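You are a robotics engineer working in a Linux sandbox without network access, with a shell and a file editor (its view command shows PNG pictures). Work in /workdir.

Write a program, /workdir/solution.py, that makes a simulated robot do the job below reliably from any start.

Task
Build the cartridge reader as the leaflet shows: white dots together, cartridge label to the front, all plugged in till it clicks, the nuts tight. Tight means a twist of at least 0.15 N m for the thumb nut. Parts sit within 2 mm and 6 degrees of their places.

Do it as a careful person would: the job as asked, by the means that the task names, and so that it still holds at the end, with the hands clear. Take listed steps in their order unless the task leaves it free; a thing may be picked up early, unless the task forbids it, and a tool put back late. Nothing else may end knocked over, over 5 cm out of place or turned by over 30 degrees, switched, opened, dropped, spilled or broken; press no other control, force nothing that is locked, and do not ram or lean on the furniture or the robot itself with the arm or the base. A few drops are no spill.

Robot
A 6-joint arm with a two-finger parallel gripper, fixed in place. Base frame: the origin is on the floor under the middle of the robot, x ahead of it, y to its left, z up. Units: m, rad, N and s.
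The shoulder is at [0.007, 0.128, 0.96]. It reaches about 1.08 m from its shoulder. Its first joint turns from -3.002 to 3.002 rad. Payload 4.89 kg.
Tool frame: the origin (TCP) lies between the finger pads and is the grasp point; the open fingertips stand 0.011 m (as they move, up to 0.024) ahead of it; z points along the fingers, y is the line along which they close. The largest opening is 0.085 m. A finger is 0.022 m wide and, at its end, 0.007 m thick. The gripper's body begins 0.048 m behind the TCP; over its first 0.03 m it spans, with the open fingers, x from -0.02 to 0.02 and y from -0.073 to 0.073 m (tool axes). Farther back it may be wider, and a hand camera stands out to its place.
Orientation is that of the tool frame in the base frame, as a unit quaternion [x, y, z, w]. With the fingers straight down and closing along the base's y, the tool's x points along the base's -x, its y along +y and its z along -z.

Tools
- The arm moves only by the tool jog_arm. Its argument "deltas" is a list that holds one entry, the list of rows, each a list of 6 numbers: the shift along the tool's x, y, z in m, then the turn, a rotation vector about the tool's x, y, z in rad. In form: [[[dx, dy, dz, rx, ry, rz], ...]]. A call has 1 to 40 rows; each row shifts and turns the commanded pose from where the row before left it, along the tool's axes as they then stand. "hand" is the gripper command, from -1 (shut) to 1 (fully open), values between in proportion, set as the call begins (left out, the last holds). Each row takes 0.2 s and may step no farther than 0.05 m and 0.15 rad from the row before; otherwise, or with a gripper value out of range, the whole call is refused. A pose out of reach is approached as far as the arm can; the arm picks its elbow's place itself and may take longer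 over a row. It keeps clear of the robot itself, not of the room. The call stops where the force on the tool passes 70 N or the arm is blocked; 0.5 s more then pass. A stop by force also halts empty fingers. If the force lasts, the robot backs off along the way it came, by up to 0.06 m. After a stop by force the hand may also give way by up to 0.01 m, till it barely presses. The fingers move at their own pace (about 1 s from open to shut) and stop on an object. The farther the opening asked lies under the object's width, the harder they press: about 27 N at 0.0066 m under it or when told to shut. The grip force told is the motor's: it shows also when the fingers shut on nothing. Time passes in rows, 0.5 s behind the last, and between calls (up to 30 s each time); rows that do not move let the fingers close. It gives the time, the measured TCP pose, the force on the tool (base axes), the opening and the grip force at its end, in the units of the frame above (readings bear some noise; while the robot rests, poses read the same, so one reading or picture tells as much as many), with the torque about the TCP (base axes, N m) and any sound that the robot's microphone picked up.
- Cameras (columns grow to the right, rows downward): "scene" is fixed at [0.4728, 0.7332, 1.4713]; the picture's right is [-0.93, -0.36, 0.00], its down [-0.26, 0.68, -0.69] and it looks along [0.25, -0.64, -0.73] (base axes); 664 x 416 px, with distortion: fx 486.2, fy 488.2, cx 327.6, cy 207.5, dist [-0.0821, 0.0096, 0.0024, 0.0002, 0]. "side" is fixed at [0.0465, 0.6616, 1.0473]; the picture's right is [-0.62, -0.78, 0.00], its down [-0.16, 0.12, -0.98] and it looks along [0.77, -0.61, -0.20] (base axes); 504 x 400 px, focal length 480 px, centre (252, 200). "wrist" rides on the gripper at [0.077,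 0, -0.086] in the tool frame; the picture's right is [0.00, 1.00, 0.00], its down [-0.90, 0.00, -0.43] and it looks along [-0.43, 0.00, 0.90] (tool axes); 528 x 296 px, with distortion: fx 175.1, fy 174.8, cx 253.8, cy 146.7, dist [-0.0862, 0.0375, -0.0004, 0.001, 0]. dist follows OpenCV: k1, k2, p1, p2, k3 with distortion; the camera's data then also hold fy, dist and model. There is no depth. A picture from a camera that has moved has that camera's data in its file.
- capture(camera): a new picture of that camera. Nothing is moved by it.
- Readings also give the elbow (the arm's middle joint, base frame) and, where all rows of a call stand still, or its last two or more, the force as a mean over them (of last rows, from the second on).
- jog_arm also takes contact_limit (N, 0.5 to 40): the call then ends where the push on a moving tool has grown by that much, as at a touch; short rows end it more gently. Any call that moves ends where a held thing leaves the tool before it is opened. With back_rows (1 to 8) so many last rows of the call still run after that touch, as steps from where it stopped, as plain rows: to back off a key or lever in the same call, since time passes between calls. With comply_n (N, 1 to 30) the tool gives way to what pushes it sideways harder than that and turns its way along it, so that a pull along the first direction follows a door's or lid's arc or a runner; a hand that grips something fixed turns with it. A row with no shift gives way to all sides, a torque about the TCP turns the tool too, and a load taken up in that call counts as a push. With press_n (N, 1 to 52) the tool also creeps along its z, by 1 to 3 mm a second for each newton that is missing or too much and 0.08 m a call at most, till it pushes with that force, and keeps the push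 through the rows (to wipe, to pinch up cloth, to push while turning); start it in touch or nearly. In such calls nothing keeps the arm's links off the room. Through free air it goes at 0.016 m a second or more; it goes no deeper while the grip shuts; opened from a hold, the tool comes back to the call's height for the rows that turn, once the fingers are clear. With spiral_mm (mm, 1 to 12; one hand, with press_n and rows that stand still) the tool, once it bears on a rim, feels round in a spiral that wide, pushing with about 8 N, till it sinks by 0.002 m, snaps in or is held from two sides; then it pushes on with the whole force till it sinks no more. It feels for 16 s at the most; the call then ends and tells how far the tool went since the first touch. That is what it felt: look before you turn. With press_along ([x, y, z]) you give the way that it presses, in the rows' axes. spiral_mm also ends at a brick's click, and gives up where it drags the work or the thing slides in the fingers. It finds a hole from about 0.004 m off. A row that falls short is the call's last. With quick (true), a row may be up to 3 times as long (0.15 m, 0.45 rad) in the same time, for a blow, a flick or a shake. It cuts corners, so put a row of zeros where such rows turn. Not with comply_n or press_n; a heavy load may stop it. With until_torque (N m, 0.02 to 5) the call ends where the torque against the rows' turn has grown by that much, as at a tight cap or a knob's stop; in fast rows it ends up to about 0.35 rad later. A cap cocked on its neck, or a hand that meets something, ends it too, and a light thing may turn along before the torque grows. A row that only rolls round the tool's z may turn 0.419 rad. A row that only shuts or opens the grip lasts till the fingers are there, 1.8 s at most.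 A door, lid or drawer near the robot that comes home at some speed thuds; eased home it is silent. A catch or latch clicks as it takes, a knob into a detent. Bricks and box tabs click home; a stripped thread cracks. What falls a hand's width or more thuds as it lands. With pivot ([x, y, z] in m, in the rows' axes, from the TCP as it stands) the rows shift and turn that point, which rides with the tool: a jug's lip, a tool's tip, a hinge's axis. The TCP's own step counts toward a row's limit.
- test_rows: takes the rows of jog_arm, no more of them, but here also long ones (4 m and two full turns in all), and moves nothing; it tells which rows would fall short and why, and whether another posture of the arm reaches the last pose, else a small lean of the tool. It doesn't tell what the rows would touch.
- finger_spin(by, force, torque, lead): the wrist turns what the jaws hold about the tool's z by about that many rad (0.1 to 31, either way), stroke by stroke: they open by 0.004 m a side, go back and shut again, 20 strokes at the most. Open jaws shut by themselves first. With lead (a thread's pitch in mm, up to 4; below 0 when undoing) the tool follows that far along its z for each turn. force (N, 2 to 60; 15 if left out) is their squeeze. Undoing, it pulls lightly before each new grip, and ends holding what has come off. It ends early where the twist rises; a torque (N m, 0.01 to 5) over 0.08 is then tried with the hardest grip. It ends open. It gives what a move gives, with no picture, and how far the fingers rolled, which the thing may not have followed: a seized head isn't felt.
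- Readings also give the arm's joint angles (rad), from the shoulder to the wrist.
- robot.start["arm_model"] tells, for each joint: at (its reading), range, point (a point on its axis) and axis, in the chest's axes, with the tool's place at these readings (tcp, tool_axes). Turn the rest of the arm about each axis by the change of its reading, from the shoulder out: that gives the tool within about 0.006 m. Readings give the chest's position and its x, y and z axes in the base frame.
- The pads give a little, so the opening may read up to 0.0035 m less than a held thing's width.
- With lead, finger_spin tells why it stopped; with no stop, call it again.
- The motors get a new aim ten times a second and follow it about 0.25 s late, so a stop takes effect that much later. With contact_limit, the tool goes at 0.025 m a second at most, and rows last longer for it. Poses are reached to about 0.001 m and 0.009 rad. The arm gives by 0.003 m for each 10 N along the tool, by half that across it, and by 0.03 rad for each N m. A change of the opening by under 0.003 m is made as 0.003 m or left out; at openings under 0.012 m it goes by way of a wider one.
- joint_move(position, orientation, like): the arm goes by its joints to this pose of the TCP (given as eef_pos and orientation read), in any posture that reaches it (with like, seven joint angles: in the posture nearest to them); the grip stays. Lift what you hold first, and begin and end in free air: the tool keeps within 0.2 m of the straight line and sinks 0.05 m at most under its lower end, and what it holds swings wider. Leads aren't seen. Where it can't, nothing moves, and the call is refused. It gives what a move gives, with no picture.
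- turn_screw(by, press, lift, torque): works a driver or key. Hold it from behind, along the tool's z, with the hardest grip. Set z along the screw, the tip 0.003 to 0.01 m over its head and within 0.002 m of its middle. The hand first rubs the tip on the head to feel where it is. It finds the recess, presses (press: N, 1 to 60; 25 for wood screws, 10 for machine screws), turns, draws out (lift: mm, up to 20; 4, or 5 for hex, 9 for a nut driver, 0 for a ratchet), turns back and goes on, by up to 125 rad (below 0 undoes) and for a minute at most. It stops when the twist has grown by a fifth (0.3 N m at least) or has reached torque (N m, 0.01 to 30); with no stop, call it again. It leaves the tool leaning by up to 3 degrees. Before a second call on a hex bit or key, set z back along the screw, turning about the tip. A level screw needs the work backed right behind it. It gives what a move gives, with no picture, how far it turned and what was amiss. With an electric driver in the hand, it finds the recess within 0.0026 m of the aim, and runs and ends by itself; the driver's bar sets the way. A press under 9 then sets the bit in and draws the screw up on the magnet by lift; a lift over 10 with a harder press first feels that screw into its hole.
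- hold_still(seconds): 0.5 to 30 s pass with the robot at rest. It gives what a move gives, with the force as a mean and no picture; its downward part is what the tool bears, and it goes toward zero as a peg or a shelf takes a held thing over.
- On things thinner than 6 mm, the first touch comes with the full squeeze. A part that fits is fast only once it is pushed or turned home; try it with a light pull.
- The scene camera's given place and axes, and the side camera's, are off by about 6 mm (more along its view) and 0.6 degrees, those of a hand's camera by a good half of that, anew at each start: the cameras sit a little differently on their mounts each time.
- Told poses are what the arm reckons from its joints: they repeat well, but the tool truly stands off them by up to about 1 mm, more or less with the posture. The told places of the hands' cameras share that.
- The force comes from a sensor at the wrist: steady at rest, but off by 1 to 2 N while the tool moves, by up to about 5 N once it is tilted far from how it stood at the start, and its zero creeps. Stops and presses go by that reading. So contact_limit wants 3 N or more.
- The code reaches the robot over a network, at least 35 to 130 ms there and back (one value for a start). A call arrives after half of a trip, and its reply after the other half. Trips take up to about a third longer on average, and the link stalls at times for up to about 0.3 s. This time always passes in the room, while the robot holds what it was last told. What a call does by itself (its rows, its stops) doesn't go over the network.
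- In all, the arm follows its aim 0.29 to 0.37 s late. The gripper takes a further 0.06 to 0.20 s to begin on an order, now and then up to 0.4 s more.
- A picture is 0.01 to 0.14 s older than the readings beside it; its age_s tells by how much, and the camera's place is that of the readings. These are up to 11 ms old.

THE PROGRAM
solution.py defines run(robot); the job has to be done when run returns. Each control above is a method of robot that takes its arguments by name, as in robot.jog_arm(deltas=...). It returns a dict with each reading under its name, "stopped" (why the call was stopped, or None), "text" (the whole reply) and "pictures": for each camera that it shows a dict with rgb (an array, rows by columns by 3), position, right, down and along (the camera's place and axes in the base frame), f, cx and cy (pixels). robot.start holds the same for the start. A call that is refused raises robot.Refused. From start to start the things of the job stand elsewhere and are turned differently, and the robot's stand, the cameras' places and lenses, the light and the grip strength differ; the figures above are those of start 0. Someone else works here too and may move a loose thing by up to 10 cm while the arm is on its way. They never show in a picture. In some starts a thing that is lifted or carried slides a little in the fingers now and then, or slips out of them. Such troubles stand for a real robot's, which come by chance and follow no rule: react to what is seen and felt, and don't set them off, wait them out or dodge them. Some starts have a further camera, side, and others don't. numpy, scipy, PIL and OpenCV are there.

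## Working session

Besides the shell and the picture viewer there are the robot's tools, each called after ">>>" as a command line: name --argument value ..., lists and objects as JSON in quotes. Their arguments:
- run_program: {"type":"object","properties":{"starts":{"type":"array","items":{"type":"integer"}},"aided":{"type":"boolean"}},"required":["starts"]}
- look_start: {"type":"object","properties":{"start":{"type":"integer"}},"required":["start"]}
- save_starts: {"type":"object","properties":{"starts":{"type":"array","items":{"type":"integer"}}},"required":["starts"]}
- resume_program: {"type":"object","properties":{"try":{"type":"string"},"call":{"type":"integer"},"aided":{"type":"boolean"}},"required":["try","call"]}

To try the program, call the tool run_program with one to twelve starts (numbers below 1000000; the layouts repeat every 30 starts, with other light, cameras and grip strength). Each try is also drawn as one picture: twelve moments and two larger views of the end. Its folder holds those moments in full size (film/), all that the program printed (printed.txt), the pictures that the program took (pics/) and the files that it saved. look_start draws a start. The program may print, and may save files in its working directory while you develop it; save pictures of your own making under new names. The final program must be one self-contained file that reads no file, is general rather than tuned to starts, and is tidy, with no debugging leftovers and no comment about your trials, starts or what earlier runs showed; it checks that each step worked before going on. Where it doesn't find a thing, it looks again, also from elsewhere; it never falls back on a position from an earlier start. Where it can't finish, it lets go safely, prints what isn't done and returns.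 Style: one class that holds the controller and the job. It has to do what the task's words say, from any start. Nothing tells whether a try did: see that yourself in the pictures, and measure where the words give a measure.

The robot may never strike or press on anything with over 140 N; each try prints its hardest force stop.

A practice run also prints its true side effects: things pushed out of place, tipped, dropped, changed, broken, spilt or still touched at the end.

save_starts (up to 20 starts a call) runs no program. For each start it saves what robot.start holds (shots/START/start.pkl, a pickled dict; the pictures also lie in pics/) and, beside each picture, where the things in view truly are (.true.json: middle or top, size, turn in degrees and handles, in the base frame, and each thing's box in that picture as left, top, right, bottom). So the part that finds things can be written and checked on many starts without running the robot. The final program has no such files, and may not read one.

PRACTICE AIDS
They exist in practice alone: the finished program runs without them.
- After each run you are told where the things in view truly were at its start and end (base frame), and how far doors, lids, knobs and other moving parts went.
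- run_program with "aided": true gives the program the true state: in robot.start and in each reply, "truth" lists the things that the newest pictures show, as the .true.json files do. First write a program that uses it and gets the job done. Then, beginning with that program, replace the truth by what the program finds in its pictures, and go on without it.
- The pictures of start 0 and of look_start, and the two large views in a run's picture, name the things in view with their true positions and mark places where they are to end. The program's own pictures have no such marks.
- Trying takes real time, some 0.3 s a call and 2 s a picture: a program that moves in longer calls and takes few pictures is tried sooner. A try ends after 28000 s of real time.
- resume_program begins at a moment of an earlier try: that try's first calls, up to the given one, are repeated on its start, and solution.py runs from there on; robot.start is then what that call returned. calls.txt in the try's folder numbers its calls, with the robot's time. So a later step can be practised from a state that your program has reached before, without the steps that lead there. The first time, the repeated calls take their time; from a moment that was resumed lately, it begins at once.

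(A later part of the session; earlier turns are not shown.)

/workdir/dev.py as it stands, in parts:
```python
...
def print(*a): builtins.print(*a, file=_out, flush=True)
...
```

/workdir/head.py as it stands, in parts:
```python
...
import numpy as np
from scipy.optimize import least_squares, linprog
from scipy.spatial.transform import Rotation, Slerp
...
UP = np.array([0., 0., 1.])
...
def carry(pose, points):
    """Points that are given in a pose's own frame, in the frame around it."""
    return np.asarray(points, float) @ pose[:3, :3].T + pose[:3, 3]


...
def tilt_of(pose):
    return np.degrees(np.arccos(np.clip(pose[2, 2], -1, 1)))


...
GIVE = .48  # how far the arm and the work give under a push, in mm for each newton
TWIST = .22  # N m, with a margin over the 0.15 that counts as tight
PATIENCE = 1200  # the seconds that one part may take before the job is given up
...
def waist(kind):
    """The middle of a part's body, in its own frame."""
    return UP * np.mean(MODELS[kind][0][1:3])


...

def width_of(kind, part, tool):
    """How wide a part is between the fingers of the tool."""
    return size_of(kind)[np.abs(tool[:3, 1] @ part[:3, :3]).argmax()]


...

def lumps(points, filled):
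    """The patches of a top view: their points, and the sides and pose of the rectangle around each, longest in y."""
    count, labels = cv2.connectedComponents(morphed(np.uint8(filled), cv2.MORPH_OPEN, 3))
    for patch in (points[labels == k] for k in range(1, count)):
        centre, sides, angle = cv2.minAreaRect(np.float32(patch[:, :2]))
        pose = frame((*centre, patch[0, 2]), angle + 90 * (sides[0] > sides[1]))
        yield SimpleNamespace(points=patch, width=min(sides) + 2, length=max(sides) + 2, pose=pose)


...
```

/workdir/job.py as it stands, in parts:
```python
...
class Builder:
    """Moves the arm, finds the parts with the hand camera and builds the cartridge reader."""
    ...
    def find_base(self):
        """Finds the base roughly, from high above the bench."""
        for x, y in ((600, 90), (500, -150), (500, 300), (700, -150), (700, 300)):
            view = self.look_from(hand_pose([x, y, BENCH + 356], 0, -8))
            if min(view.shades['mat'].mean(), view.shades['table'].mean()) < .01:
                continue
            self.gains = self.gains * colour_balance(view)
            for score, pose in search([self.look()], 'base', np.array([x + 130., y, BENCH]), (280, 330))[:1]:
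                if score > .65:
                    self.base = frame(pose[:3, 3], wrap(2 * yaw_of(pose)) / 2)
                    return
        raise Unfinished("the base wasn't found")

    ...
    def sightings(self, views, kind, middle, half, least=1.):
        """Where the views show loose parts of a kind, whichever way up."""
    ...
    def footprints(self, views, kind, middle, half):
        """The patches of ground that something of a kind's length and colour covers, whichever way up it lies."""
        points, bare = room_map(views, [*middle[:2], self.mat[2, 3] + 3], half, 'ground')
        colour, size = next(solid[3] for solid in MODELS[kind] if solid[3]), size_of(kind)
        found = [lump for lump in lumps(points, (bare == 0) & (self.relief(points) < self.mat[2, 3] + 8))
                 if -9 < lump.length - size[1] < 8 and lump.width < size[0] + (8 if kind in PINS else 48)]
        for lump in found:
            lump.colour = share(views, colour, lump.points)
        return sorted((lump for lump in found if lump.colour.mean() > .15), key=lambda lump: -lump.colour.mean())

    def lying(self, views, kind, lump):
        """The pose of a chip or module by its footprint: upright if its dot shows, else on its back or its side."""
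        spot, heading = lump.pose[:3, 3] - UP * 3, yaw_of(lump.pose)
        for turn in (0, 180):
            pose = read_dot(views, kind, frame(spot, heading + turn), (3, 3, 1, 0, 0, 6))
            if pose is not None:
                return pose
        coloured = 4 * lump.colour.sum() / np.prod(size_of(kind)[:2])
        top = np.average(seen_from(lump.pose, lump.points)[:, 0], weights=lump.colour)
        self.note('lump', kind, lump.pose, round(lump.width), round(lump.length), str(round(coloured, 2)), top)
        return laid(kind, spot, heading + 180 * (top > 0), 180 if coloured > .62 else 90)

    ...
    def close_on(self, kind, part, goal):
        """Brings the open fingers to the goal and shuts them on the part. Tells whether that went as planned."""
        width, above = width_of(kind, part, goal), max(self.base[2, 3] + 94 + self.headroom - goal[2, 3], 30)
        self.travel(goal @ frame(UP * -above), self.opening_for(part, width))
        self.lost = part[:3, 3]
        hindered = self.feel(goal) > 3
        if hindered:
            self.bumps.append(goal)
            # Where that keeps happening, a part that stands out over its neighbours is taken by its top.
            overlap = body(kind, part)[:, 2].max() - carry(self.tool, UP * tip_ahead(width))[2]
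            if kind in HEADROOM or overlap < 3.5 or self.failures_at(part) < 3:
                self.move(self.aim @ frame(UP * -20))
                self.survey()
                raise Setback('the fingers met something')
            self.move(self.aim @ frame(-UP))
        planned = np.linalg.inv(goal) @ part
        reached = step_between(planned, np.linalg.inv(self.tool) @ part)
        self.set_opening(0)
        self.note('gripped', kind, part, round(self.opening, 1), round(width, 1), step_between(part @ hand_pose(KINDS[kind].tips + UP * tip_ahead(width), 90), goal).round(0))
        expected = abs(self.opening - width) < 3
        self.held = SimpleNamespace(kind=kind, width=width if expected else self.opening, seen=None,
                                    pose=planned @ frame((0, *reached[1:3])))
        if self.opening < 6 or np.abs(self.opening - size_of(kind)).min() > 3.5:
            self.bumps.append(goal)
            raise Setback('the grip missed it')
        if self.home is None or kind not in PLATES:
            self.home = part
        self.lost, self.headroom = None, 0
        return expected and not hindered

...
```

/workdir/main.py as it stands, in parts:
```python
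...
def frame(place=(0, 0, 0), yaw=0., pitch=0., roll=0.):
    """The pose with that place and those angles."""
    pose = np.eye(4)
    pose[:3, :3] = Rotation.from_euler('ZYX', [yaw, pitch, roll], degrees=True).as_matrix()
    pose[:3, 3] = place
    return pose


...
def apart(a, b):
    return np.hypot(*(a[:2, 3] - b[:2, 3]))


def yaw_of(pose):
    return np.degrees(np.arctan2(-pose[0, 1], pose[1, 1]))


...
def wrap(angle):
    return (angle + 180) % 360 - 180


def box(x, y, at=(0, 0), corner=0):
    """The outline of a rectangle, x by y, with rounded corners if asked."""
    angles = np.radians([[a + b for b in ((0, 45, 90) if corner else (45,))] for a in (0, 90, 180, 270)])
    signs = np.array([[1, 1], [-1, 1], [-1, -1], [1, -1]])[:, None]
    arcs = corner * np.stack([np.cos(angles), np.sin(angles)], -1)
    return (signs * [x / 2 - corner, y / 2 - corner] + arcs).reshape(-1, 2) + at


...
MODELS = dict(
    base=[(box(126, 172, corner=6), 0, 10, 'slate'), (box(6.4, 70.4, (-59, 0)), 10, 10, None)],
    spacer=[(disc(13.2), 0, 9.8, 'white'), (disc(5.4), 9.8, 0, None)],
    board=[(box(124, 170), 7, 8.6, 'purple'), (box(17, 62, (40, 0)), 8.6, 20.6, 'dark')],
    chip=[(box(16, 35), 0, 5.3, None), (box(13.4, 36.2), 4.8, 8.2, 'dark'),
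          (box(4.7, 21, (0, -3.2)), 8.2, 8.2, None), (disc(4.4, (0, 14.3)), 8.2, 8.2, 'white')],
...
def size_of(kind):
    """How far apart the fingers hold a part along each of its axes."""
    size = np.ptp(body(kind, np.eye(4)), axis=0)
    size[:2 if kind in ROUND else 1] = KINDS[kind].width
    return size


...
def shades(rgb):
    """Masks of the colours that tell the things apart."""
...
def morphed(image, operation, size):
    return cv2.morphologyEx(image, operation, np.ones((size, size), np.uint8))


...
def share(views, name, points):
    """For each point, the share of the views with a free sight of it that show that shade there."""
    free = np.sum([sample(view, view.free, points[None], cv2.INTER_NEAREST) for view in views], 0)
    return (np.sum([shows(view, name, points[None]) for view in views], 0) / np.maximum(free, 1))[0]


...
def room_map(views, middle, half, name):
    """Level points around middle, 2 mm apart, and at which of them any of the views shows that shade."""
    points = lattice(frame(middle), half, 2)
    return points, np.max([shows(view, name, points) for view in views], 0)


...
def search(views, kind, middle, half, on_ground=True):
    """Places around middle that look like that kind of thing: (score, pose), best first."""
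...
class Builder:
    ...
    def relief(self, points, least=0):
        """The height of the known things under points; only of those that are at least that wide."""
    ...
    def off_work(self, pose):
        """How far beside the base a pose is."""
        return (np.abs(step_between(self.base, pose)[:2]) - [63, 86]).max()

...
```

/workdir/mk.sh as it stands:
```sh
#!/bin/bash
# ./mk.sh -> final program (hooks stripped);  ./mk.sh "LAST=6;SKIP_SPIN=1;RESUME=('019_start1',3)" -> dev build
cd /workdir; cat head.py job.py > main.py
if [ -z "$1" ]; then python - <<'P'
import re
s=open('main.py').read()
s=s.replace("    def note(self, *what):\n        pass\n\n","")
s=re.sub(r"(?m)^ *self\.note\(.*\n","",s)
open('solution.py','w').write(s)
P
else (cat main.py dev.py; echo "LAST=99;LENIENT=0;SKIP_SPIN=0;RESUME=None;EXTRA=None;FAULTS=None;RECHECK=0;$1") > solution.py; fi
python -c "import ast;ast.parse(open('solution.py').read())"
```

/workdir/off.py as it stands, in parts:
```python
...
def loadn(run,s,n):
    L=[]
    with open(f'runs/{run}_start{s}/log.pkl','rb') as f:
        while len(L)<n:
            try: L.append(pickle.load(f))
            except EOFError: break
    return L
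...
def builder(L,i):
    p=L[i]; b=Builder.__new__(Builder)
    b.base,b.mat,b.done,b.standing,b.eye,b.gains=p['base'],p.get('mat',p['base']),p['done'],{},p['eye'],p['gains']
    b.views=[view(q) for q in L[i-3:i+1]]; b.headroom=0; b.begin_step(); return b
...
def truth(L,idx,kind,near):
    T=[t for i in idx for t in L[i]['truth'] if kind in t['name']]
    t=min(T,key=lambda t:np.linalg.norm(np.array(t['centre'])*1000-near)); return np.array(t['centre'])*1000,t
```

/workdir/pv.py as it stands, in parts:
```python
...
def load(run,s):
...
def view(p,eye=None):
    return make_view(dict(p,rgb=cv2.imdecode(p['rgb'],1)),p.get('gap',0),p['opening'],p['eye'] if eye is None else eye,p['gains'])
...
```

```bash
cd /workdir && export OPENBLAS_NUM_THREADS=1; cat > t66.py <<'E'
from off import *
import main
C=pickle.load(open('fallen.pkl','rb'))
def lumps2(points, filled,k):
    count, labels = cv2.connectedComponents(morphed(np.uint8(filled), cv2.MORPH_OPEN, k) if k!=2 else cv2.dilate(cv2.erode(np.uint8(filled),np.ones((2,2),np.uint8),anchor=(0,0)),np.ones((2,2),np.uint8),anchor=(1,1)))
    for patch in (points[labels == k] for k in range(1, count)):
        centre, sides, angle = cv2.minAreaRect(np.float32(patch[:, :2]))
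        pose = frame((*centre, patch[0, 2]), angle + 90 * (sides[0] > sides[1]))
        yield SimpleNamespace(points=patch, width=min(sides) + 2, length=max(sides) + 2, pose=pose)
MODELS['chip_side']=[(box(6,36),0,8,'dark')]
MODELS['controller_side']=[(box(6,44),0,9,'navy')]
for c in sorted(C,key=lambda c:(c['tilt']>135,len(c['L']),c['kind'])):
    if c['tilt']>135 and c['kind']!='chip': continue
    L=c['L']; b=builder(L,len(L)-1); b.views=[view(p) for p in L]; kind=c['kind']; row=[]
    colour=next(s[3] for s in MODELS[kind] if s[3])
    for k,z in ((2,3),(2,7),(1,3),(1,7)):
        points,bare=room_map(b.views,[*c['c'][:2],b.mat[2,3]+z],60,'ground')
        ls=[l for l in lumps2(points,(bare==0)&(b.relief(points)<b.mat[2,3]+8),k) if apart(l.pose,frame(c['c']))<12]
        l=max(ls,key=lambda l:len(l.points),default=None)
        row.append('%2.0f x%2.0f a%.2f y%3.0f'%(l.width,l.length,4*share(b.views,colour,l.points).sum()/np.prod(size_of(kind)[:2]),wrap(2*(yaw_of(l.pose)-c['yaw']-90))/2) if l else ' '*17)
    f=[(s,p) for s,p in search(b.views,kind+'_side',np.r_[c['c'][:2],b.base[2,3]],(120,120))]
    own=[(round(s,2),round(apart(p,frame(c['c'])),1),round(wrap(2*(yaw_of(p)-c['yaw']-90))/2)) for s,p in f if apart(p,frame(c['c']))<10][:1]
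    oth=[round(s,2) for s,p in f if apart(p,frame(c['c']))>25 and b.off_work(p)>0][:2]
    print(c['run'],c['s'].ljust(3),len(L),kind[:4],str(c['tilt']).ljust(3),' | '.join(row),own,oth)
E
python t66.py
```

```text
035 62  4 chip 90                    |  6 x 8 a0.06 y-84 |  6 x12 a0.05 y-84 |  6 x12 a0.08 y-84 [(0.41, np.float64(5.6), -24)] [0.33, 0.3]
035 65  4 chip 91  13 x34 a0.41 y -1 | 13 x34 a0.44 y -5 | 13 x35 a0.42 y -1 | 13 x36 a0.45 y -5 [(0.56, np.float64(1.8), 2)] [0.27, 0.26]
035 65  4 chip 91  14 x34 a0.43 y  4 | 13 x34 a0.44 y  4 | 14 x36 a0.43 y  4 | 13 x36 a0.44 y  1 [(0.56, np.float64(1.8), 2)] []
040 110 4 chip 91                    | 11 x36 a0.26 y  3 |                   | 11 x36 a0.27 y  3 [(0.62, np.float64(2.8), -4)] [0.56, 0.48]
040 110 4 chip 91   8 x10 a0.08 y-34 |  9 x32 a0.26 y -0 |                   |                   [(0.64, np.float64(1.8), -4)] [0.57, 0.42]
033 56  4 cont 83  14 x40 a0.14 y  3 | 14 x43 a0.20 y  5 | 14 x41 a0.14 y  4 | 14 x43 a0.20 y  5 [(0.32, np.float64(0.0), -1)] [0.17]
033 56  4 cont 83  17 x43 a0.16 y 10 | 16 x44 a0.18 y  7 | 17 x44 a0.17 y 10 | 16 x44 a0.18 y  7 [(0.29, np.float64(1.2), -1)] []
035 61  4 cont 83  11 x39 a0.20 y  1 | 14 x43 a0.27 y  0 | 11 x43 a0.20 y -0 | 14 x43 a0.27 y  0 [(0.46, np.float64(0.0), -2)] [0.29, 0.21]
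035 68  4 cont 83  12 x39 a0.15 y  5 | 12 x43 a0.20 y  5 | 12 x40 a0.16 y  5 | 12 x43 a0.20 y  5 [(0.44, np.float64(1.2), 0)] [0.26]
035 70  4 cont 83  13 x39 a0.18 y  2 | 13 x43 a0.21 y  1 | 13 x39 a0.19 y  2 | 14 x43 a0.21 y  1 [(0.42, np.float64(1.2), 2)] [0.25, 0.21]
035 70  4 cont 83  11 x40 a0.18 y -2 | 15 x42 a0.27 y  0 | 11 x41 a0.19 y -2 | 15 x42 a0.27 y  0 [(0.47, np.float64(1.2), -4)] [0.25, 0.22]
037 87  4 cont 58  14 x16 a0.11 y-90 | 16 x18 a0.12 y 34 | 15 x21 a0.16 y  8 | 16 x18 a0.14 y-90 [(0.3, np.float64(9.5), -70)] [0.28]
035 60  6 chip 91                    | 11 x33 a0.30 y -1 |  2 x 4 a0.01 y 36 | 11 x34 a0.32 y -1 [(0.43, np.float64(1.8), -4)] [0.48, 0.38]
035 62  6 chip 90   8 x16 a0.09 y 85 | 10 x16 a0.10 y 85 |                   | 28 x78 a0.28 y -5 [] []
035 65  6 chip 91  10 x31 a0.24 y -2 | 13 x41 a0.40 y  4 | 10 x36 a0.28 y -2 | 13 x41 a0.40 y  4 [(0.36, np.float64(1.8), 2)] []
040 110 6 chip 91  11 x29 a0.20 y -0 |                   | 11 x32 a0.22 y -7 |                   [(0.47, np.float64(2.8), -4)] [0.47, 0.34]
040 110 6 chip 91   8 x19 a0.20 y  3 | 13 x30 a0.41 y  2 |  8 x26 a0.23 y  3 | 13 x35 a0.46 y  2 [(0.8, np.float64(2.8), -4)] [0.32, 0.29]
033 56  6 cont 83  22 x44 a0.33 y-11 | 24 x44 a0.35 y-11 | 22 x46 a0.33 y-11 | 26 x72 a0.40 y-11 [(0.29, np.float64(2.5), -1)] [0.29, 0.28]
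033 56  6 cont 83  20 x44 a0.32 y-11 | 24 x40 a0.34 y-11 | 22 x44 a0.33 y-11 | 24 x48 a0.37 y-11 [(0.27, np.float64(2.5), -1)] [0.3, 0.29]
035 68  6 cont 83  12 x40 a0.19 y  5 | 13 x42 a0.20 y  5 | 12 x40 a0.20 y  5 | 15 x42 a0.21 y  8 [(0.41, np.float64(1.8), 0)] [0.4, 0.4]
033 47  4 chip 180 15 x37 a0.81 y  0 | 13 x33 a0.59 y -0 | 15 x37 a0.81 y  0 | 13 x34 a0.60 y -0 [(0.72, np.float64(0.0), 4)] [0.49, 0.41]
033 47  4 chip 180 15 x36 a0.76 y -2 | 15 x33 a0.64 y -2 | 15 x36 a0.77 y -2 | 15 x33 a0.65 y -2 [(0.72, np.float64(0.0), 4)] [0.39]
033 59  4 chip 180 16 x36 a0.79 y  2 | 13 x33 a0.58 y  2 | 16 x36 a0.79 y  2 | 13 x34 a0.60 y  2 [(0.63, np.float64(0.0), -12)] [0.45, 0.42]
033 59  4 chip 180 17 x37 a0.78 y  6 | 15 x34 a0.64 y  0 | 17 x37 a0.79 y  6 | 15 x34 a0.65 y  0 [(0.66, np.float64(0.0), -12)] []
035 63  4 chip 180 14 x34 a0.81 y  1 | 12 x32 a0.65 y  1 | 14 x34 a0.81 y  1 | 16 x34 a0.68 y  1 [(0.73, np.float64(1.2), -9)] [0.35, 0.29]
035 68  4 chip 161 15 x33 a0.68 y -4 | 14 x35 a0.65 y  0 | 15 x33 a0.68 y -4 | 14 x35 a0.66 y  0 [(0.77, np.float64(1.2), 1)] [0.34, 0.33]
039 103 4 chip 170 14 x36 a0.61 y -4 | 16 x35 a0.72 y -7 | 14 x36 a0.62 y -4 | 16 x35 a0.72 y -7 [(0.7, np.float64(1.2), -2)] []
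039 103 4 chip 180 16 x37 a0.78 y -0 | 14 x33 a0.62 y  2 | 16 x37 a0.78 y -0 | 14 x33 a0.63 y  4 [(0.7, np.float64(0.0), 14)] [0.39]
039 114 4 chip 180 16 x36 a0.80 y -0 | 13 x33 a0.60 y -2 | 16 x36 a0.81 y -0 | 14 x34 a0.62 y -0 [(0.68, np.float64(1.8), 9)] []
039 114 4 chip 180 15 x36 a0.79 y -0 | 13 x35 a0.62 y  0 | 15 x36 a0.80 y -0 | 13 x35 a0.64 y -0 [(0.69, np.float64(1.8), 9)] []
040 118 4 chip 180 15 x36 a0.75 y  0 | 14 x33 a0.60 y  4 | 15 x36 a0.75 y  0 | 14 x33 a0.61 y  4 [(0.73, np.float64(1.2), -5)] [0.55, 0.42]
040 118 4 chip 180 15 x36 a0.77 y  0 | 15 x32 a0.55 y -4 | 15 x36 a0.78 y  0 | 15 x32 a0.58 y  0 [(0.76, np.float64(1.2), -5)] [0.55, 0.44]
040 124 4 chip 180 16 x36 a0.82 y  5 | 13 x32 a0.59 y -0 | 16 x36 a0.83 y  5 | 14 x32 a0.61 y  5 [(0.74, np.float64(0.0), -5)] [0.59]
040 124 4 chip 180 15 x36 a0.80 y -1 | 13 x32 a0.60 y  0 | 16 x36 a0.81 y -1 | 14 x32 a0.63 y  5 [(0.73, np.float64(0.0), -5)] [0.62]
033 47  6 chip 180 13 x35 a0.56 y -0 | 13 x31 a0.47 y -0 | 13 x36 a0.57 y -0 | 13 x31 a0.50 y -0 [(0.68, np.float64(1.2), -6)] [0.44, 0.38]
033 47  6 chip 180 14 x35 a0.67 y -1 | 12 x34 a0.57 y -1 | 14 x35 a0.67 y -1 | 12 x34 a0.58 y  0 [(0.78, np.float64(1.2), -6)] [0.39, 0.35]
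033 59  6 chip 180 18 x39 a0.77 y 10 | 17 x35 a0.60 y 16 | 18 x39 a0.78 y 10 | 21 x34 a0.65 y  2 [(0.63, np.float64(3.5), -2)] []
033 59  6 chip 180 16 x35 a0.70 y  5 | 14 x34 a0.60 y  2 | 16 x35 a0.70 y  6 | 16 x36 a0.63 y  9 [(0.62, np.float64(2.8), -2)] [0.28]
039 103 6 chip 170 16 x34 a0.57 y  4 | 18 x35 a0.70 y  4 | 16 x34 a0.58 y -1 | 18 x35 a0.70 y  4 [(0.57, np.float64(1.8), -2)] []
040 118 6 chip 180 13 x35 a0.63 y  0 | 12 x28 a0.37 y -5 | 13 x35 a0.63 y  0 | 12 x30 a0.38 y -4 [(0.64, np.float64(1.8), -5)] [0.37, 0.29]
040 124 6 chip 180 16 x34 a0.62 y  5 | 10 x32 a0.35 y  5 | 16 x36 a0.64 y  5 | 10 x34 a0.37 y  5 [(0.65, np.float64(2.8), -5)] []
```

```bash
cd /workdir && export OPENBLAS_NUM_THREADS=1; python - <<'E'
s=open('head.py').read()
s=s.replace("from scipy.optimize","from scipy.ndimage import binary_opening\nfrom scipy.optimize")
s=s.replace('''def lumps(points, filled):
''','''def lumps(points, filled, grain=3):
''').replace("cv2.connectedComponents(morphed(np.uint8(filled), cv2.MORPH_OPEN, 3))","cv2.connectedComponents(np.uint8(binary_opening(filled, np.ones((grain, grain)))))")
s=s.replace("TWIST = .22","TWIST = .25")
s=s.replace('''def width_of(kind''','''def could_be(kind, opening):
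    """Whether fingers that stand so far apart may hold a part, in any way."""
    widths = [np.ptp(solid[0][:, 0]) for solid in MODELS[kind]]
    return opening > 6 and any(abs(opening - width) < 3.5 for width in (*size_of(kind), *(w for w in widths if w > 18)))


def width_of(kind''')
open('head.py','w').write(s)
s=open('job.py').read()
s=s.replace("self.mat[2, 3] + 3], half, 'ground')","self.mat[2, 3] + 6], half, 'ground')").replace("(self.relief(points) < self.mat[2, 3] + 8))\n","(self.relief(points) < self.mat[2, 3] + 8), 2)\n")
s=s.replace("lump.pose[:3, 3] - UP * 3, yaw_of","lump.pose[:3, 3] - UP * 6, yaw_of").replace("coloured > .62","coloured > .53")
s=s.replace("if self.opening < 6 or np.abs(self.opening - size_of(kind)).min() > 3.5:","if not could_be(kind, self.opening):")
s=s.replace("self.base = frame(pose[:3, 3], wrap(2 * yaw_of(pose)) / 2)","self.base = self.mat = frame(pose[:3, 3], wrap(2 * yaw_of(pose)) / 2)")
open('job.py','w').write(s)
E
./mk.sh; python chk.py | grep -v "unused local"; cat > t67.py <<'E'
from off import *
Builder.note=lambda self,*a: out.append(a[-2:])
C=pickle.load(open('fallen.pkl','rb'))
for c in sorted(C,key=lambda c:(c['tilt']>135,len(c['L']),c['kind'])):
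    L=c['L']; b=builder(L,len(L)-1); b.views=[view(p) for p in L]; kind=c['kind']; out=[]
    at=L[0]['tool'][:3,3] if len(L)==4 else carry(b.base,[-10,0,0])
    f=b.sightings(b.views,kind,at,(120,120) if len(L)==4 else (220,460))
    own=[(k,round(apart(frame(carry(p,waist(kind))),frame(c['c']))),round(tilt_of(p)),round(wrap(2*(yaw_of(p)-c['yaw']-90))/2)) for k,p in enumerate(f) if apart(p,frame(c['c']))<15]
    print(c['run'],c['s'].ljust(3),len(L),kind[:4],str(c['tilt']).ljust(3),own,len(f),[(a,round(t,1)) for a,t in out][:2])
E
python t67.py
```

```text
unused globals {'run'}
unknown attrs set()
unused attrs {'__init__', 'build'}
max col 120 lines 1578
035 62  4 chip 90  [] 0 []
035 65  4 chip 91  [(0, 1, 90, 4)] 1 [('0.44', np.float64(-0.3))]
035 65  4 chip 91  [(0, 0, 90, 1)] 1 [('0.44', np.float64(0.2))]
040 110 4 chip 91  [] 1 []
040 110 4 chip 91  [] 1 []
033 56  4 cont 83  [(0, 1, 90, 4)] 1 [('0.19', np.float64(-1.0))]
033 56  4 cont 83  [(0, 1, 90, 2)] 1 [('0.18', np.float64(-0.6))]
035 61  4 cont 83  [(0, 2, 90, -1)] 1 [('0.24', np.float64(0.6))]
035 68  4 cont 83  [(0, 2, 90, 5)] 1 [('0.19', np.float64(-1.3))]
035 70  4 cont 83  [(0, 2, 90, 0)] 1 [('0.21', np.float64(1.7))]
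035 70  4 cont 83  [(0, 1, 90, -2)] 1 [('0.23', np.float64(0.0))]
037 87  4 cont 58  [] 0 []
035 60  6 chip 91  [(1, 1, 90, -1)] 2 [('0.45', np.float64(0.1)), ('0.24', np.float64(0.7))]
035 62  6 chip 90  [] 0 []
035 65  6 chip 91  [] 1 []
040 110 6 chip 91  [] 1 []
040 110 6 chip 91  [(0, 3, 90, 0)] 1 [('0.38', np.float64(0.1))]
033 56  6 cont 83  [(0, 4, 0, 29)] 1 []
033 56  6 cont 83  [(0, 2, 90, -11)] 1 [('0.4', np.float64(-4.0))]
035 68  6 cont 83  [(0, 3, 90, 5)] 1 [('0.21', np.float64(-1.4))]
033 47  4 chip 180 [(0, 0, 180, 0)] 1 [('0.68', np.float64(0.1))]
033 47  4 chip 180 [(0, 0, 180, 2)] 1 [('0.7', np.float64(-0.0))]
033 59  4 chip 180 [] 1 []
033 59  4 chip 180 [(0, 1, 180, 4)] 2 [('0.68', np.float64(0.5)), ('0.1', np.float64(1.1))]
035 63  4 chip 180 [(0, 1, 180, 1)] 1 [('0.74', np.float64(0.0))]
035 68  4 chip 161 [(0, 1, 180, 1)] 1 [('0.68', np.float64(0.0))]
039 103 4 chip 170 [(0, 1, 180, -2)] 1 [('0.71', np.float64(-0.2))]
039 103 4 chip 180 [(0, 0, 180, 3)] 1 [('0.68', np.float64(0.1))]
039 114 4 chip 180 [(0, 1, 180, -2)] 2 [('0.7', np.float64(0.4)), ('0.11', np.float64(0.0))]
039 114 4 chip 180 [(0, 1, 180, -1)] 2 [('0.69', np.float64(-0.1)), ('0.12', np.float64(0.0))]
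040 118 4 chip 180 [] 1 []
040 118 4 chip 180 [] 1 []
040 124 4 chip 180 [] 1 []
040 124 4 chip 180 [] 1 []
035 61  4 cont 175 [(0, 2, 180, 2)] 1 [('0.74', np.float64(-0.3))]
035 65  4 cont 175 [(0, 1, 180, -1)] 1 [('0.69', np.float64(-0.4))]
035 70  4 cont 175 [(0, 1, 180, 1)] 1 [('0.75', np.float64(0.1))]
035 70  4 cont 175 [(0, 1, 180, 3)] 1 [('0.72', np.float64(0.3))]
037 86  4 cont 175 [(0, 1, 180, -2)] 1 [('0.68', np.float64(-0.3))]
037 89  4 cont 175 [(0, 1, 180, 0)] 1 [('0.74', np.float64(0.4))]
039 111 4 cont 175 [(0, 0, 180, 1)] 1 [('0.71', np.float64(0.3))]
039 111 4 cont 175 [(0, 0, 180, 1)] 1 [('0.75', np.float64(-0.0))]
040 117 4 cont 170 [] 0 []
040 117 4 cont 170 [(0, 3, 180, 4)] 1 [('0.62', np.float64(-0.2))]
040 117 4 cont 175 [(0, 1, 180, -3)] 1 [('0.69', np.float64(-0.1))]
033 45  4 disp 180 [(0, 2, 180, -1)] 1 [('0.81', np.float64(-0.0))]
035 61  4 disp 180 [(0, 0, 180, -1)] 1 [('0.83', np.float64(0.1))]
035 61  4 disp 180 [(0, 1, 180, 1)] 1 [('0.84', np.float64(-0.2))]
035 63  4 disp 160 [(0, 0, 180, -2)] 1 [('0.83', np.float64(-0.5))]
035 63  4 disp 180 [(0, 0, 180, 2)] 1 [('0.84', np.float64(0.2))]
035 63  4 disp 180 [(0, 0, 180, -1)] 1 [('0.83', np.float64(0.2))]
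035 66  4 disp 180 [(0, 1, 180, -1)] 1 [('0.84', np.float64(-0.4))]
035 66  4 disp 180 [(0, 0, 180, 2)] 1 [('0.83', np.float64(-0.1))]
035 68  4 disp 180 [(0, 1, 180, 0)] 1 [('0.83', np.float64(-0.3))]
035 68  4 disp 180 [(0, 1, 180, 1)] 1 [('0.82', np.float64(-0.2))]
035 70  4 disp 170 [(0, 0, 180, 1)] 1 [('0.84', np.float64(0.2))]
035 70  4 disp 180 [(0, 1, 180, 0)] 1 [('0.84', np.float64(-0.0))]
035 70  4 disp 180 [(0, 1, 180, 1)] 1 [('0.84', np.float64(-0.1))]
035 71  4 disp 180 [(0, 1, 180, -1)] 1 [('0.81', np.float64(-0.6))]
035 71  4 disp 180 [(0, 1, 180, -1)] 1 [('0.85', np.float64(0.1))]
036 67  4 disp 180 [(0, 0, 180, 0)] 1 [('0.83', np.float64(0.0))]
036 76  4 disp 180 [(0, 1, 180, 1)] 1 [('0.83', np.float64(-0.2))]
039 103 4 disp 146 [(0, 2, 180, 0)] 1 [('0.62', np.float64(-0.8))]
039 103 4 disp 146 [(0, 2, 180, 0)] 1 [('0.58', np.float64(-1.0))]
039 103 4 disp 180 [(0, 1, 180, 2)] 1 [('0.85', np.float64(-0.0))]
039 105 4 disp 180 [(0, 0, 180, -1)] 1 [('0.83', np.float64(-0.1))]
039 108 4 disp 180 [(0, 0, 180, -1)] 1 [('0.85', np.float64(0.1))]
040 116 4 disp 180 [(0, 0, 180, 2)] 1 [('0.84', np.float64(-0.3))]
040 123 4 disp 168 [(0, 1, 180, -4)] 1 [('0.78', np.float64(-0.2))]
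033 47  6 chip 180 [(0, 1, 180, -2)] 3 [('0.59', np.float64(-0.4)), ('0.36', np.float64(0.6))]
033 47  6 chip 180 [(0, 1, 180, -2)] 2 [('0.63', np.float64(-0.1)), ('0.49', np.float64(0.7))]
033 59  6 chip 180 [(0, 1, 180, 9)] 2 [('0.67', np.float64(0.2)), ('0.46', np.float64(0.0))]
033 59  6 chip 180 [(0, 2, 180, -1)] 1 [('0.65', np.float64(-0.1))]
039 103 6 chip 170 [(0, 2, 180, 9)] 1 [('0.67', np.float64(-0.8))]
040 118 6 chip 180 [(0, 2, 90, -4)] 1 [('0.49', np.float64(-0.1))]
040 124 6 chip 180 [(1, 2, 90, 5)] 2 [('0.31', np.float64(0.7)), ('0.47', np.float64(0.1))]
035 65  6 cont 175 [(0, 4, 180, 3)] 1 [('0.59', np.float64(0.1))]
035 66  6 cont 139 [] 0 []
037 86  6 cont 175 [] 0 []
037 86  6 cont 175 [(0, 0, 180, 2)] 1 [('0.69', np.float64(0.1))]
033 45  6 disp 180 [(0, 1, 180, 1)] 1 [('0.82', np.float64(-0.1))]
033 45  6 disp 180 [(0, 1, 180, 5)] 1 [('0.79', np.float64(0.6))]
035 68  6 disp 180 [(0, 1, 180, -1)] 1 [('0.77', np.float64(0.6))]
```

```bash
cd /workdir && export OPENBLAS_NUM_THREADS=1; cat > t68.py <<'E'
from off import *
C=pickle.load(open('fallen.pkl','rb'))
for c in sorted(C,key=lambda c:(c['tilt']>135,len(c['L']),c['kind'])):
    if c['tilt']>135 and (c['kind']!='chip' or len(c['L'])==4): continue
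    L=c['L']; b=builder(L,len(L)-1); b.views=[view(p) for p in L]; kind=c['kind']; row=[]
    colour=next(s[3] for s in MODELS[kind] if s[3])
    for v in b.views: v.shades['g']=v.shades['ground']&~v.shades['dark']
    for name,zs in (('ground',(6,)),('ground',(8,)),('ground',(10,)),('ground',(3,6,9)),('g',(6,))):
        maps=[room_map(b.views,[*c['c'][:2],b.mat[2,3]+z],60,name) for z in zs]
        points=maps[0][0]; bare=np.min([m[1] for m in maps],0)
        ls=[l for l in lumps(points,(bare==0)&(b.relief(points)<b.mat[2,3]+8),2) if apart(l.pose,frame(c['c']))<12]
        l=max(ls,key=lambda l:len(l.points),default=None)
        row.append('%2.0f x%2.0f a%.2f y%3.0f'%(l.width,l.length,4*share(b.views,colour,l.points).sum()/np.prod(size_of(kind)[:2]),wrap(2*(yaw_of(l.pose)-c['yaw']-90))/2) if l else ' '*17)
    print(c['run'],c['s'].ljust(3),len(L),kind[:4],str(c['tilt']).ljust(3),' | '.join(row))
    if c['s']=='110':
        points,bare=room_map(b.views,[*c['c'][:2],b.mat[2,3]+6],50,'ground')
        if len(L)==4: print('\n'.join(''.join('#' if x==0 else '.' for x in r) for r in bare[8:-8]))
E
python t68.py
```

```text
035 62  4 chip 90   6 x 6 a0.04 y  6 |  6 x 8 a0.07 y-84 |  6 x 6 a0.05 y  6 |  6 x16 a0.12 y-84 | 10 x18 a0.18 y-84
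035 65  4 chip 91  13 x36 a0.45 y -5 | 12 x35 a0.44 y  0 | 12 x37 a0.42 y -5 | 14 x37 a0.47 y  0 | 15 x37 a0.52 y  4
035 65  4 chip 91  14 x34 a0.45 y  1 | 14 x35 a0.44 y -1 | 13 x33 a0.42 y -2 | 14 x35 a0.44 y  1 | 16 x35 a0.52 y  1
040 110 4 chip 91  11 x36 a0.26 y  3 | 11 x36 a0.27 y -0 | 11 x36 a0.27 y -0 |                   |                  
...................................................
...................................................
...................................................
...................................................
...................................................
...................................................
...................................................
...................................................
...................................................
...................................................
...................................................
..............................##...................
.............................###...................
...........................#####...................
..........................####.....................
.......................######......................
.......................#######.....................
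###...................#######......................
###................########..........##.###........
###................######...##################.....
###..............########...##################.....
###..............#####......##################.....
###.................#.......##################.....
###.........................##################.....
###.........................##################.....
##...........................#################.....
##.................................................
##.................................................
###................................................
###................................................
###................................................
###................................................
###................................................
###................................................
###................................................
040 110 4 chip 91   8 x31 a0.23 y -0 |                   |                   |                   |                  
...................................................
...................................................
...................................................
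...................................................
...................................................
...................................................
...................................................
...................................................
...................................................
...................................................
...................................................
...................................................
..............................##...................
............................###....................
...........................####....................
..........................####.....................
........................#####......................
......................#####.#......................
.....................########......................
##.................######...#################......
###...............######....##################.....
##...............#####......##################.....
###................##.......##################.....
###.........................##################.....
###.........................##################.....
####.........................#################.....
####...............................................
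####...............................................
####...............................................
####...............................................
####...............................................
####...............................................
####...............................................
####...............................................
####...............................................
033 56  4 cont 83  15 x42 a0.17 y  5 | 14 x43 a0.21 y  5 | 15 x45 a0.21 y  5 | 15 x43 a0.17 y  5 | 21 x42 a0.22 y -3
033 56  4 cont 83  16 x43 a0.17 y  7 | 16 x45 a0.19 y  7 | 14 x44 a0.20 y  2 | 17 x45 a0.19 y 10 | 22 x42 a0.25 y-11
035 61  4 cont 83  13 x43 a0.25 y  2 | 14 x43 a0.27 y -0 | 14 x43 a0.27 y -1 | 14 x43 a0.25 y -1 | 14 x43 a0.25 y  2
035 68  4 cont 83  12 x42 a0.18 y  5 | 13 x43 a0.20 y -1 | 13 x43 a0.22 y  2 | 13 x43 a0.18 y  1 | 13 x41 a0.20 y -1
035 70  4 cont 83  13 x42 a0.20 y  1 | 13 x43 a0.21 y -1 | 14 x42 a0.22 y  4 | 13 x42 a0.21 y  1 | 14 x42 a0.21 y  1
035 70  4 cont 83  13 x40 a0.23 y  0 | 15 x42 a0.29 y  0 | 15 x43 a0.30 y  2 | 14 x42 a0.24 y -3 | 13 x42 a0.25 y  0
037 87  4 cont 58  12 x18 a0.11 y-90 | 16 x16 a0.13 y-90 | 16 x18 a0.14 y-90 | 18 x20 a0.20 y-90 | 12 x18 a0.12 y-90
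035 60  6 chip 91   9 x33 a0.25 y -0 | 12 x33 a0.34 y -1 | 12 x33 a0.34 y -1 | 12 x33 a0.31 y -1 | 13 x33 a0.37 y  0
035 62  6 chip 90  10 x16 a0.10 y 85 | 10 x16 a0.11 y 85 | 11 x15 a0.11 y-68 | 26 x74 a0.29 y -5 | 10 x18 a0.13 y 85
035 65  6 chip 91  13 x37 a0.36 y  4 | 14 x41 a0.43 y  4 | 16 x36 a0.43 y 22 | 15 x40 a0.45 y -9 | 17 x40 a0.55 y 14
040 110 6 chip 91  11 x32 a0.22 y -7 |                   | 11 x33 a0.15 y -0 |                   |                  
040 110 6 chip 91  12 x24 a0.34 y -0 | 12 x29 a0.40 y  3 | 13 x35 a0.38 y -0 | 13 x34 a0.45 y  3 | 14 x33 a0.52 y -0
033 56  6 cont 83  24 x46 a0.36 y-11 | 26 x54 a0.39 y-11 | 24 x44 a0.37 y-11 | 26 x56 a0.37 y-11 | 24 x48 a0.38 y-11
033 56  6 cont 83  24 x42 a0.36 y-11 | 24 x40 a0.33 y-11 | 24 x44 a0.31 y-11 | 24 x46 a0.35 y-11 | 24 x44 a0.37 y-11
035 68  6 cont 83  13 x42 a0.21 y  5 | 13 x42 a0.20 y  5 | 13 x43 a0.23 y  5 | 13 x44 a0.24 y  5 | 15 x42 a0.22 y  5
033 47  6 chip 180 14 x33 a0.54 y -4 | 11 x29 a0.39 y -2 |  8 x23 a0.19 y -2 | 16 x36 a0.72 y -2 | 15 x33 a0.58 y -0
033 47  6 chip 180 14 x34 a0.63 y -2 | 12 x31 a0.47 y -0 |  9 x30 a0.35 y  3 | 15 x36 a0.72 y -1 | 14 x34 a0.66 y -0
033 59  6 chip 180 18 x36 a0.70 y 13 | 12 x28 a0.43 y  0 | 14 x29 a0.34 y  4 | 21 x39 a0.86 y 10 | 19 x37 a0.81 y 13
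033 59  6 chip 180 15 x35 a0.67 y  5 | 14 x33 a0.54 y  0 | 11 x31 a0.38 y  2 | 18 x38 a0.82 y  2 | 19 x39 a0.85 y  2
039 103 6 chip 170 18 x35 a0.68 y  6 | 18 x34 a0.67 y  7 | 16 x32 a0.58 y 11 | 21 x39 a0.83 y -1 | 21 x36 a0.81 y  7
040 118 6 chip 180 13 x30 a0.48 y  0 | 10 x26 a0.29 y  0 |  5 x16 a0.09 y  0 | 13 x35 a0.65 y  0 | 13 x32 a0.54 y  0
040 124 6 chip 180 12 x34 a0.46 y  5 |  8 x30 a0.24 y  5 |                   | 16 x36 a0.64 y  5 | 15 x35 a0.58 y -2
```

```bash
cd /workdir && export OPENBLAS_NUM_THREADS=1; cat > t69.py <<'E'
from off import *
Builder.note=lambda self,*a: print('   ',a[0],a[-4:])
L=loadn('040',110,370); kind='chip'
for i in (202,248,286,324):
    b=builder(L,i); at=L[i]['tool'][:3,3]
    c,t=truth(L,range(i-3,i+1),kind,at)
    print(i,[(round(apart(p,frame(c))),round(tilt_of(p)),round(yaw_of(p))) for p in b.sightings(b.views,kind,at,(120,120))])
i=20
while i<364:
    if all(abs(q['tool'][2,3]-q['base'][2,3]-156)<2 for q in L[i:i+6]) and i>140:
        b=builder(L,i+5); b.views=[view(p) for p in L[i:i+6]]; c,t=truth(L,range(i,i+6),kind,np.array([640,320,750]))
        print('survey',i,[(round(apart(p,frame(c))),round(tilt_of(p)),round(yaw_of(p))) for p in b.sightings(b.views,kind,carry(b.base,[-10,0,0]),(220,460))]); i+=6
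    else: i+=1
E
python t69.py | grep -v "^    lump" 
```

```text
202 []
248 [(3, 90, 34), (134, 90, 0)]
286 [(2, 90, 31)]
324 [(139, 90, 0), (2, 90, 45)]
survey 147 [(492, 90, 0)]
survey 169 [(397, 90, 0), (4, 90, -142)]
survey 179 [(392, 90, 180)]
survey 189 []
survey 211 [(396, 90, 180), (2, 90, 41)]
survey 221 [(401, 90, 9)]
survey 231 [(408, 90, 180)]
survey 253 [(394, 90, 180), (3, 90, 38)]
survey 263 [(396, 90, 0), (5, 90, 34)]
survey 273 [(5, 90, -150)]
survey 291 [(402, 90, 180)]
survey 301 [(404, 90, 180)]
survey 311 [(425, 90, 180), (522, 90, 0)]
survey 333 [(392, 90, 180), (3, 90, -146)]
survey 343 [(393, 90, 5)]
survey 353 [(6, 90, -146)]
```

```bash
cd /workdir && export OPENBLAS_NUM_THREADS=1; cat > t70.py <<'E'
from off import *
C=pickle.load(open('fallen.pkl','rb'))
if len(C)<90:
  L=loadn('040',110,370)
  for i,n in [(k-3,4) for k in (202,248,286,324)]+[(k,6) for k in (169,179,189,211,221,231,253,263,291,301,311,343)]:
    c,t=truth(L,range(i,i+n),'chip',np.array([640,320,750])); C.append(dict(run='040',s='110',i=i,kind='chip',c=c,yaw=t['yaw'],tilt=t['tilt'],L=[dict(q,truth=None) for q in L[i:i+n]]))
  pickle.dump(C,open('fallen.pkl','wb'))
for c in sorted(C,key=lambda c:(c['tilt']>135,len(c['L']),c['kind'])):
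    if c['kind']!='chip': continue
    L=c['L']; b=builder(L,len(L)-1); b.views=[view(p) for p in L]; kind=c['kind']; row=[]
    colour=next(s[3] for s in MODELS[kind] if s[3])
    for v in b.views: v.shades['g']=v.shades['ground']&~v.shades['dark']
    for name,zs,k in (('ground',(9,),2),('ground',(3,9),2),('g',(6,),2),('g',(6,),3),('g',(8,),2)):
        maps=[room_map(b.views,[*c['c'][:2],b.mat[2,3]+z],60,name) for z in zs]
        points=maps[0][0]; bare=np.min([m[1] for m in maps],0)
        ls=[l for l in lumps(points,(bare==0)&(b.relief(points)<b.mat[2,3]+8),k) if apart(l.pose,frame(c['c']))<12]
        l=max(ls,key=lambda l:len(l.points),default=None)
        row.append('%2.0f x%2.0f a%.2f y%3.0f'%(l.width,l.length,4*share(b.views,colour,l.points).sum()/np.prod(size_of(kind)[:2]),wrap(2*(yaw_of(l.pose)-c['yaw']-90))/2) if l else ' '*17)
    print(c['run'],c['s'].ljust(3),len(L),kind[:4],str(c['tilt']).ljust(3),' | '.join(row))
E
python t70.py
```

```text
035 62  4 chip 90   6 x 8 a0.07 y-84 |  6 x 8 a0.07 y-84 | 10 x18 a0.18 y-84 | 10 x16 a0.18 y-84 | 10 x18 a0.18 y-84
035 65  4 chip 91  12 x37 a0.44 y -5 | 13 x37 a0.46 y -1 | 15 x37 a0.52 y  4 | 15 x35 a0.51 y  4 | 14 x37 a0.50 y  4
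035 65  4 chip 91  12 x35 a0.42 y -2 | 14 x35 a0.44 y  1 | 16 x35 a0.52 y  1 | 16 x32 a0.51 y 22 | 14 x36 a0.52 y -1
040 110 4 chip 91  11 x36 a0.26 y -0 |                   |                   |                   |                  
040 110 4 chip 91                    |                   |                   |                   |                  
040 110 4 chip 91  11 x33 a0.28 y  6 | 11 x34 a0.29 y  5 | 10 x35 a0.32 y -0 | 10 x33 a0.29 y -0 | 11 x36 a0.35 y -0
040 110 4 chip 91  11 x34 a0.25 y  3 | 11 x34 a0.26 y  3 | 11 x36 a0.31 y -1 | 11 x32 a0.27 y -2 | 12 x37 a0.34 y  3
040 110 4 chip 91  11 x34 a0.24 y  3 | 11 x34 a0.27 y  3 | 11 x35 a0.31 y -6 | 11 x33 a0.30 y -6 | 11 x36 a0.34 y  1
040 110 4 chip 91  10 x34 a0.23 y -0 | 10 x34 a0.25 y -0 | 11 x35 a0.27 y  2 | 11 x33 a0.25 y  2 | 12 x35 a0.30 y -0
035 60  6 chip 91  12 x33 a0.33 y -1 | 12 x33 a0.31 y -1 | 13 x33 a0.37 y  0 | 13 x32 a0.34 y  0 | 15 x34 a0.44 y -1
035 62  6 chip 90  12 x14 a0.10 y 85 | 26 x74 a0.29 y -5 | 10 x18 a0.13 y 85 | 10 x18 a0.13 y 85 | 28 x84 a0.39 y -5
035 65  6 chip 91  15 x40 a0.42 y -5 | 15 x40 a0.42 y -5 | 17 x40 a0.55 y 14 | 17 x38 a0.55 y 14 | 17 x39 a0.57 y 16
040 110 6 chip 91                    |                   |                   |                   |                  
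040 110 6 chip 91  13 x30 a0.40 y  3 | 13 x31 a0.42 y -0 | 14 x33 a0.52 y -0 | 14 x33 a0.49 y -7 | 15 x34 a0.52 y  3
040 110 6 chip 91   9 x32 a0.16 y  1 |  9 x34 a0.21 y -0 |  9 x30 a0.20 y -0 |  9 x25 a0.16 y -0 |  9 x32 a0.21 y -0
040 110 6 chip 91   9 x28 a0.12 y -7 |  9 x30 a0.20 y -7 |  9 x27 a0.16 y -7 |  9 x19 a0.11 y -7 |  9 x30 a0.16 y -7
040 110 6 chip 91  13 x34 a0.44 y  3 | 13 x34 a0.41 y  3 | 13 x35 a0.50 y -0 | 13 x27 a0.42 y -0 | 14 x33 a0.48 y  2
040 110 6 chip 91   8 x29 a0.15 y  1 |  8 x31 a0.18 y  1 |  9 x31 a0.22 y  3 |  9 x29 a0.21 y  3 | 10 x31 a0.21 y -1
040 110 6 chip 91   9 x27 a0.15 y  1 | 11 x27 a0.23 y  1 | 11 x28 a0.23 y -2 | 11 x22 a0.19 y -2 | 10 x28 a0.20 y -2
040 110 6 chip 91   9 x32 a0.24 y  4 |  9 x32 a0.26 y  4 | 10 x32 a0.31 y  4 | 10 x28 a0.27 y  4 | 10 x34 a0.32 y  4
040 110 6 chip 91   8 x33 a0.17 y -3 |  8 x33 a0.20 y -3 | 10 x28 a0.21 y  1 | 10 x25 a0.18 y  1 |  9 x32 a0.19 y  3
040 110 6 chip 91   9 x30 a0.12 y  3 | 10 x31 a0.20 y -2 |  9 x27 a0.17 y  1 |  9 x22 a0.14 y  1 | 10 x29 a0.15 y  1
040 110 6 chip 91   8 x34 a0.18 y  4 |  8 x34 a0.19 y  4 |  9 x32 a0.22 y  2 |  8 x 8 a0.07 y 56 | 10 x32 a0.23 y  3
040 110 6 chip 91   9 x30 a0.12 y -0 | 11 x30 a0.24 y -0 | 11 x25 a0.18 y  3 | 11 x25 a0.17 y  3 | 10 x28 a0.17 y -0
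040 110 6 chip 91   9 x26 a0.18 y  5 |  9 x26 a0.20 y  5 |  9 x31 a0.27 y  3 |  9 x25 a0.21 y -0 | 10 x33 a0.29 y -0
040 110 6 chip 91   9 x28 a0.11 y  1 |  9 x30 a0.18 y -2 | 10 x24 a0.13 y -2 |  9 x19 a0.11 y -6 |  9 x26 a0.12 y  1
033 47  4 chip 180 11 x31 a0.44 y -2 | 15 x37 a0.81 y  0 | 15 x36 a0.72 y  0 | 15 x36 a0.70 y  1 | 12 x33 a0.54 y  1
033 47  4 chip 180 13 x32 a0.50 y  3 | 16 x37 a0.77 y -4 | 16 x35 a0.73 y -2 | 16 x35 a0.72 y -2 | 14 x32 a0.59 y -2
033 59  4 chip 180 13 x31 a0.50 y  2 | 17 x36 a0.82 y  2 | 16 x35 a0.78 y  2 | 16 x35 a0.76 y  2 | 15 x34 a0.66 y  2
033 59  4 chip 180 13 x33 a0.51 y  4 | 17 x37 a0.80 y  6 | 16 x36 a0.79 y  2 | 16 x36 a0.76 y  2 | 15 x35 a0.66 y  6
035 63  4 chip 180 12 x30 a0.57 y  1 | 14 x34 a0.81 y  1 | 14 x34 a0.78 y  1 | 14 x34 a0.77 y  1 | 15 x33 a0.64 y  5
035 68  4 chip 161 12 x35 a0.55 y -4 | 15 x35 a0.71 y -4 | 15 x37 a0.80 y -0 | 15 x36 a0.76 y -0 | 15 x35 a0.67 y -0
039 103 4 chip 170 16 x33 a0.68 y -3 | 16 x36 a0.73 y -3 | 17 x36 a0.77 y -1 | 17 x36 a0.75 y -1 | 17 x35 a0.78 y -3
039 103 4 chip 180 13 x30 a0.53 y  6 | 16 x37 a0.78 y  1 | 15 x36 a0.69 y  1 | 15 x36 a0.68 y  1 | 14 x33 a0.60 y  2
039 114 4 chip 180 12 x32 a0.49 y -3 | 16 x36 a0.80 y -0 | 16 x37 a0.75 y -3 | 16 x36 a0.72 y -3 | 14 x35 a0.61 y -3
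039 114 4 chip 180 12 x32 a0.50 y  0 | 15 x36 a0.79 y -0 | 16 x36 a0.77 y -6 | 16 x36 a0.77 y -6 | 13 x35 a0.63 y -1
040 118 4 chip 180 12 x32 a0.48 y  0 | 15 x36 a0.75 y  0 | 15 x35 a0.69 y  0 | 15 x35 a0.67 y  0 | 13 x32 a0.58 y  0
040 118 4 chip 180 13 x31 a0.46 y -7 | 15 x36 a0.77 y  0 | 15 x35 a0.73 y  0 | 15 x35 a0.71 y  0 | 15 x32 a0.61 y  0
040 124 4 chip 180 10 x30 a0.47 y  5 | 16 x36 a0.82 y  5 | 16 x34 a0.81 y  5 | 16 x34 a0.81 y  5 | 14 x34 a0.68 y  5
040 124 4 chip 180 12 x31 a0.52 y  1 | 15 x36 a0.80 y -1 | 16 x34 a0.82 y  5 | 16 x34 a0.82 y  5 | 15 x33 a0.69 y  1
033 47  6 chip 180 10 x27 a0.30 y -2 | 16 x35 a0.70 y -2 | 15 x33 a0.58 y -0 | 15 x32 a0.55 y -0 | 11 x29 a0.39 y -2
033 47  6 chip 180 11 x30 a0.40 y -0 | 14 x35 a0.67 y -1 | 14 x34 a0.66 y -0 | 14 x34 a0.64 y -0 | 12 x31 a0.48 y -0
033 59  6 chip 180 14 x28 a0.40 y-14 | 21 x39 a0.84 y 10 | 19 x37 a0.81 y 13 | 18 x37 a0.78 y  9 | 15 x30 a0.59 y  2
033 59  6 chip 180 13 x31 a0.47 y  2 | 17 x38 a0.81 y -1 | 19 x39 a0.85 y  2 | 19 x39 a0.85 y  2 | 18 x36 a0.68 y -2
039 103 6 chip 170 17 x34 a0.63 y  7 | 21 x39 a0.83 y -1 | 21 x36 a0.81 y  7 | 21 x36 a0.80 y  7 | 19 x34 a0.72 y 15
040 118 6 chip 180  8 x23 a0.24 y  0 | 13 x35 a0.63 y  0 | 13 x32 a0.54 y  0 | 13 x32 a0.53 y  0 | 10 x27 a0.33 y  0
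040 124 6 chip 180  4 x26 a0.14 y  5 | 16 x34 a0.62 y  5 | 15 x35 a0.58 y -2 | 14 x34 a0.57 y  5 | 10 x30 a0.33 y  5
```

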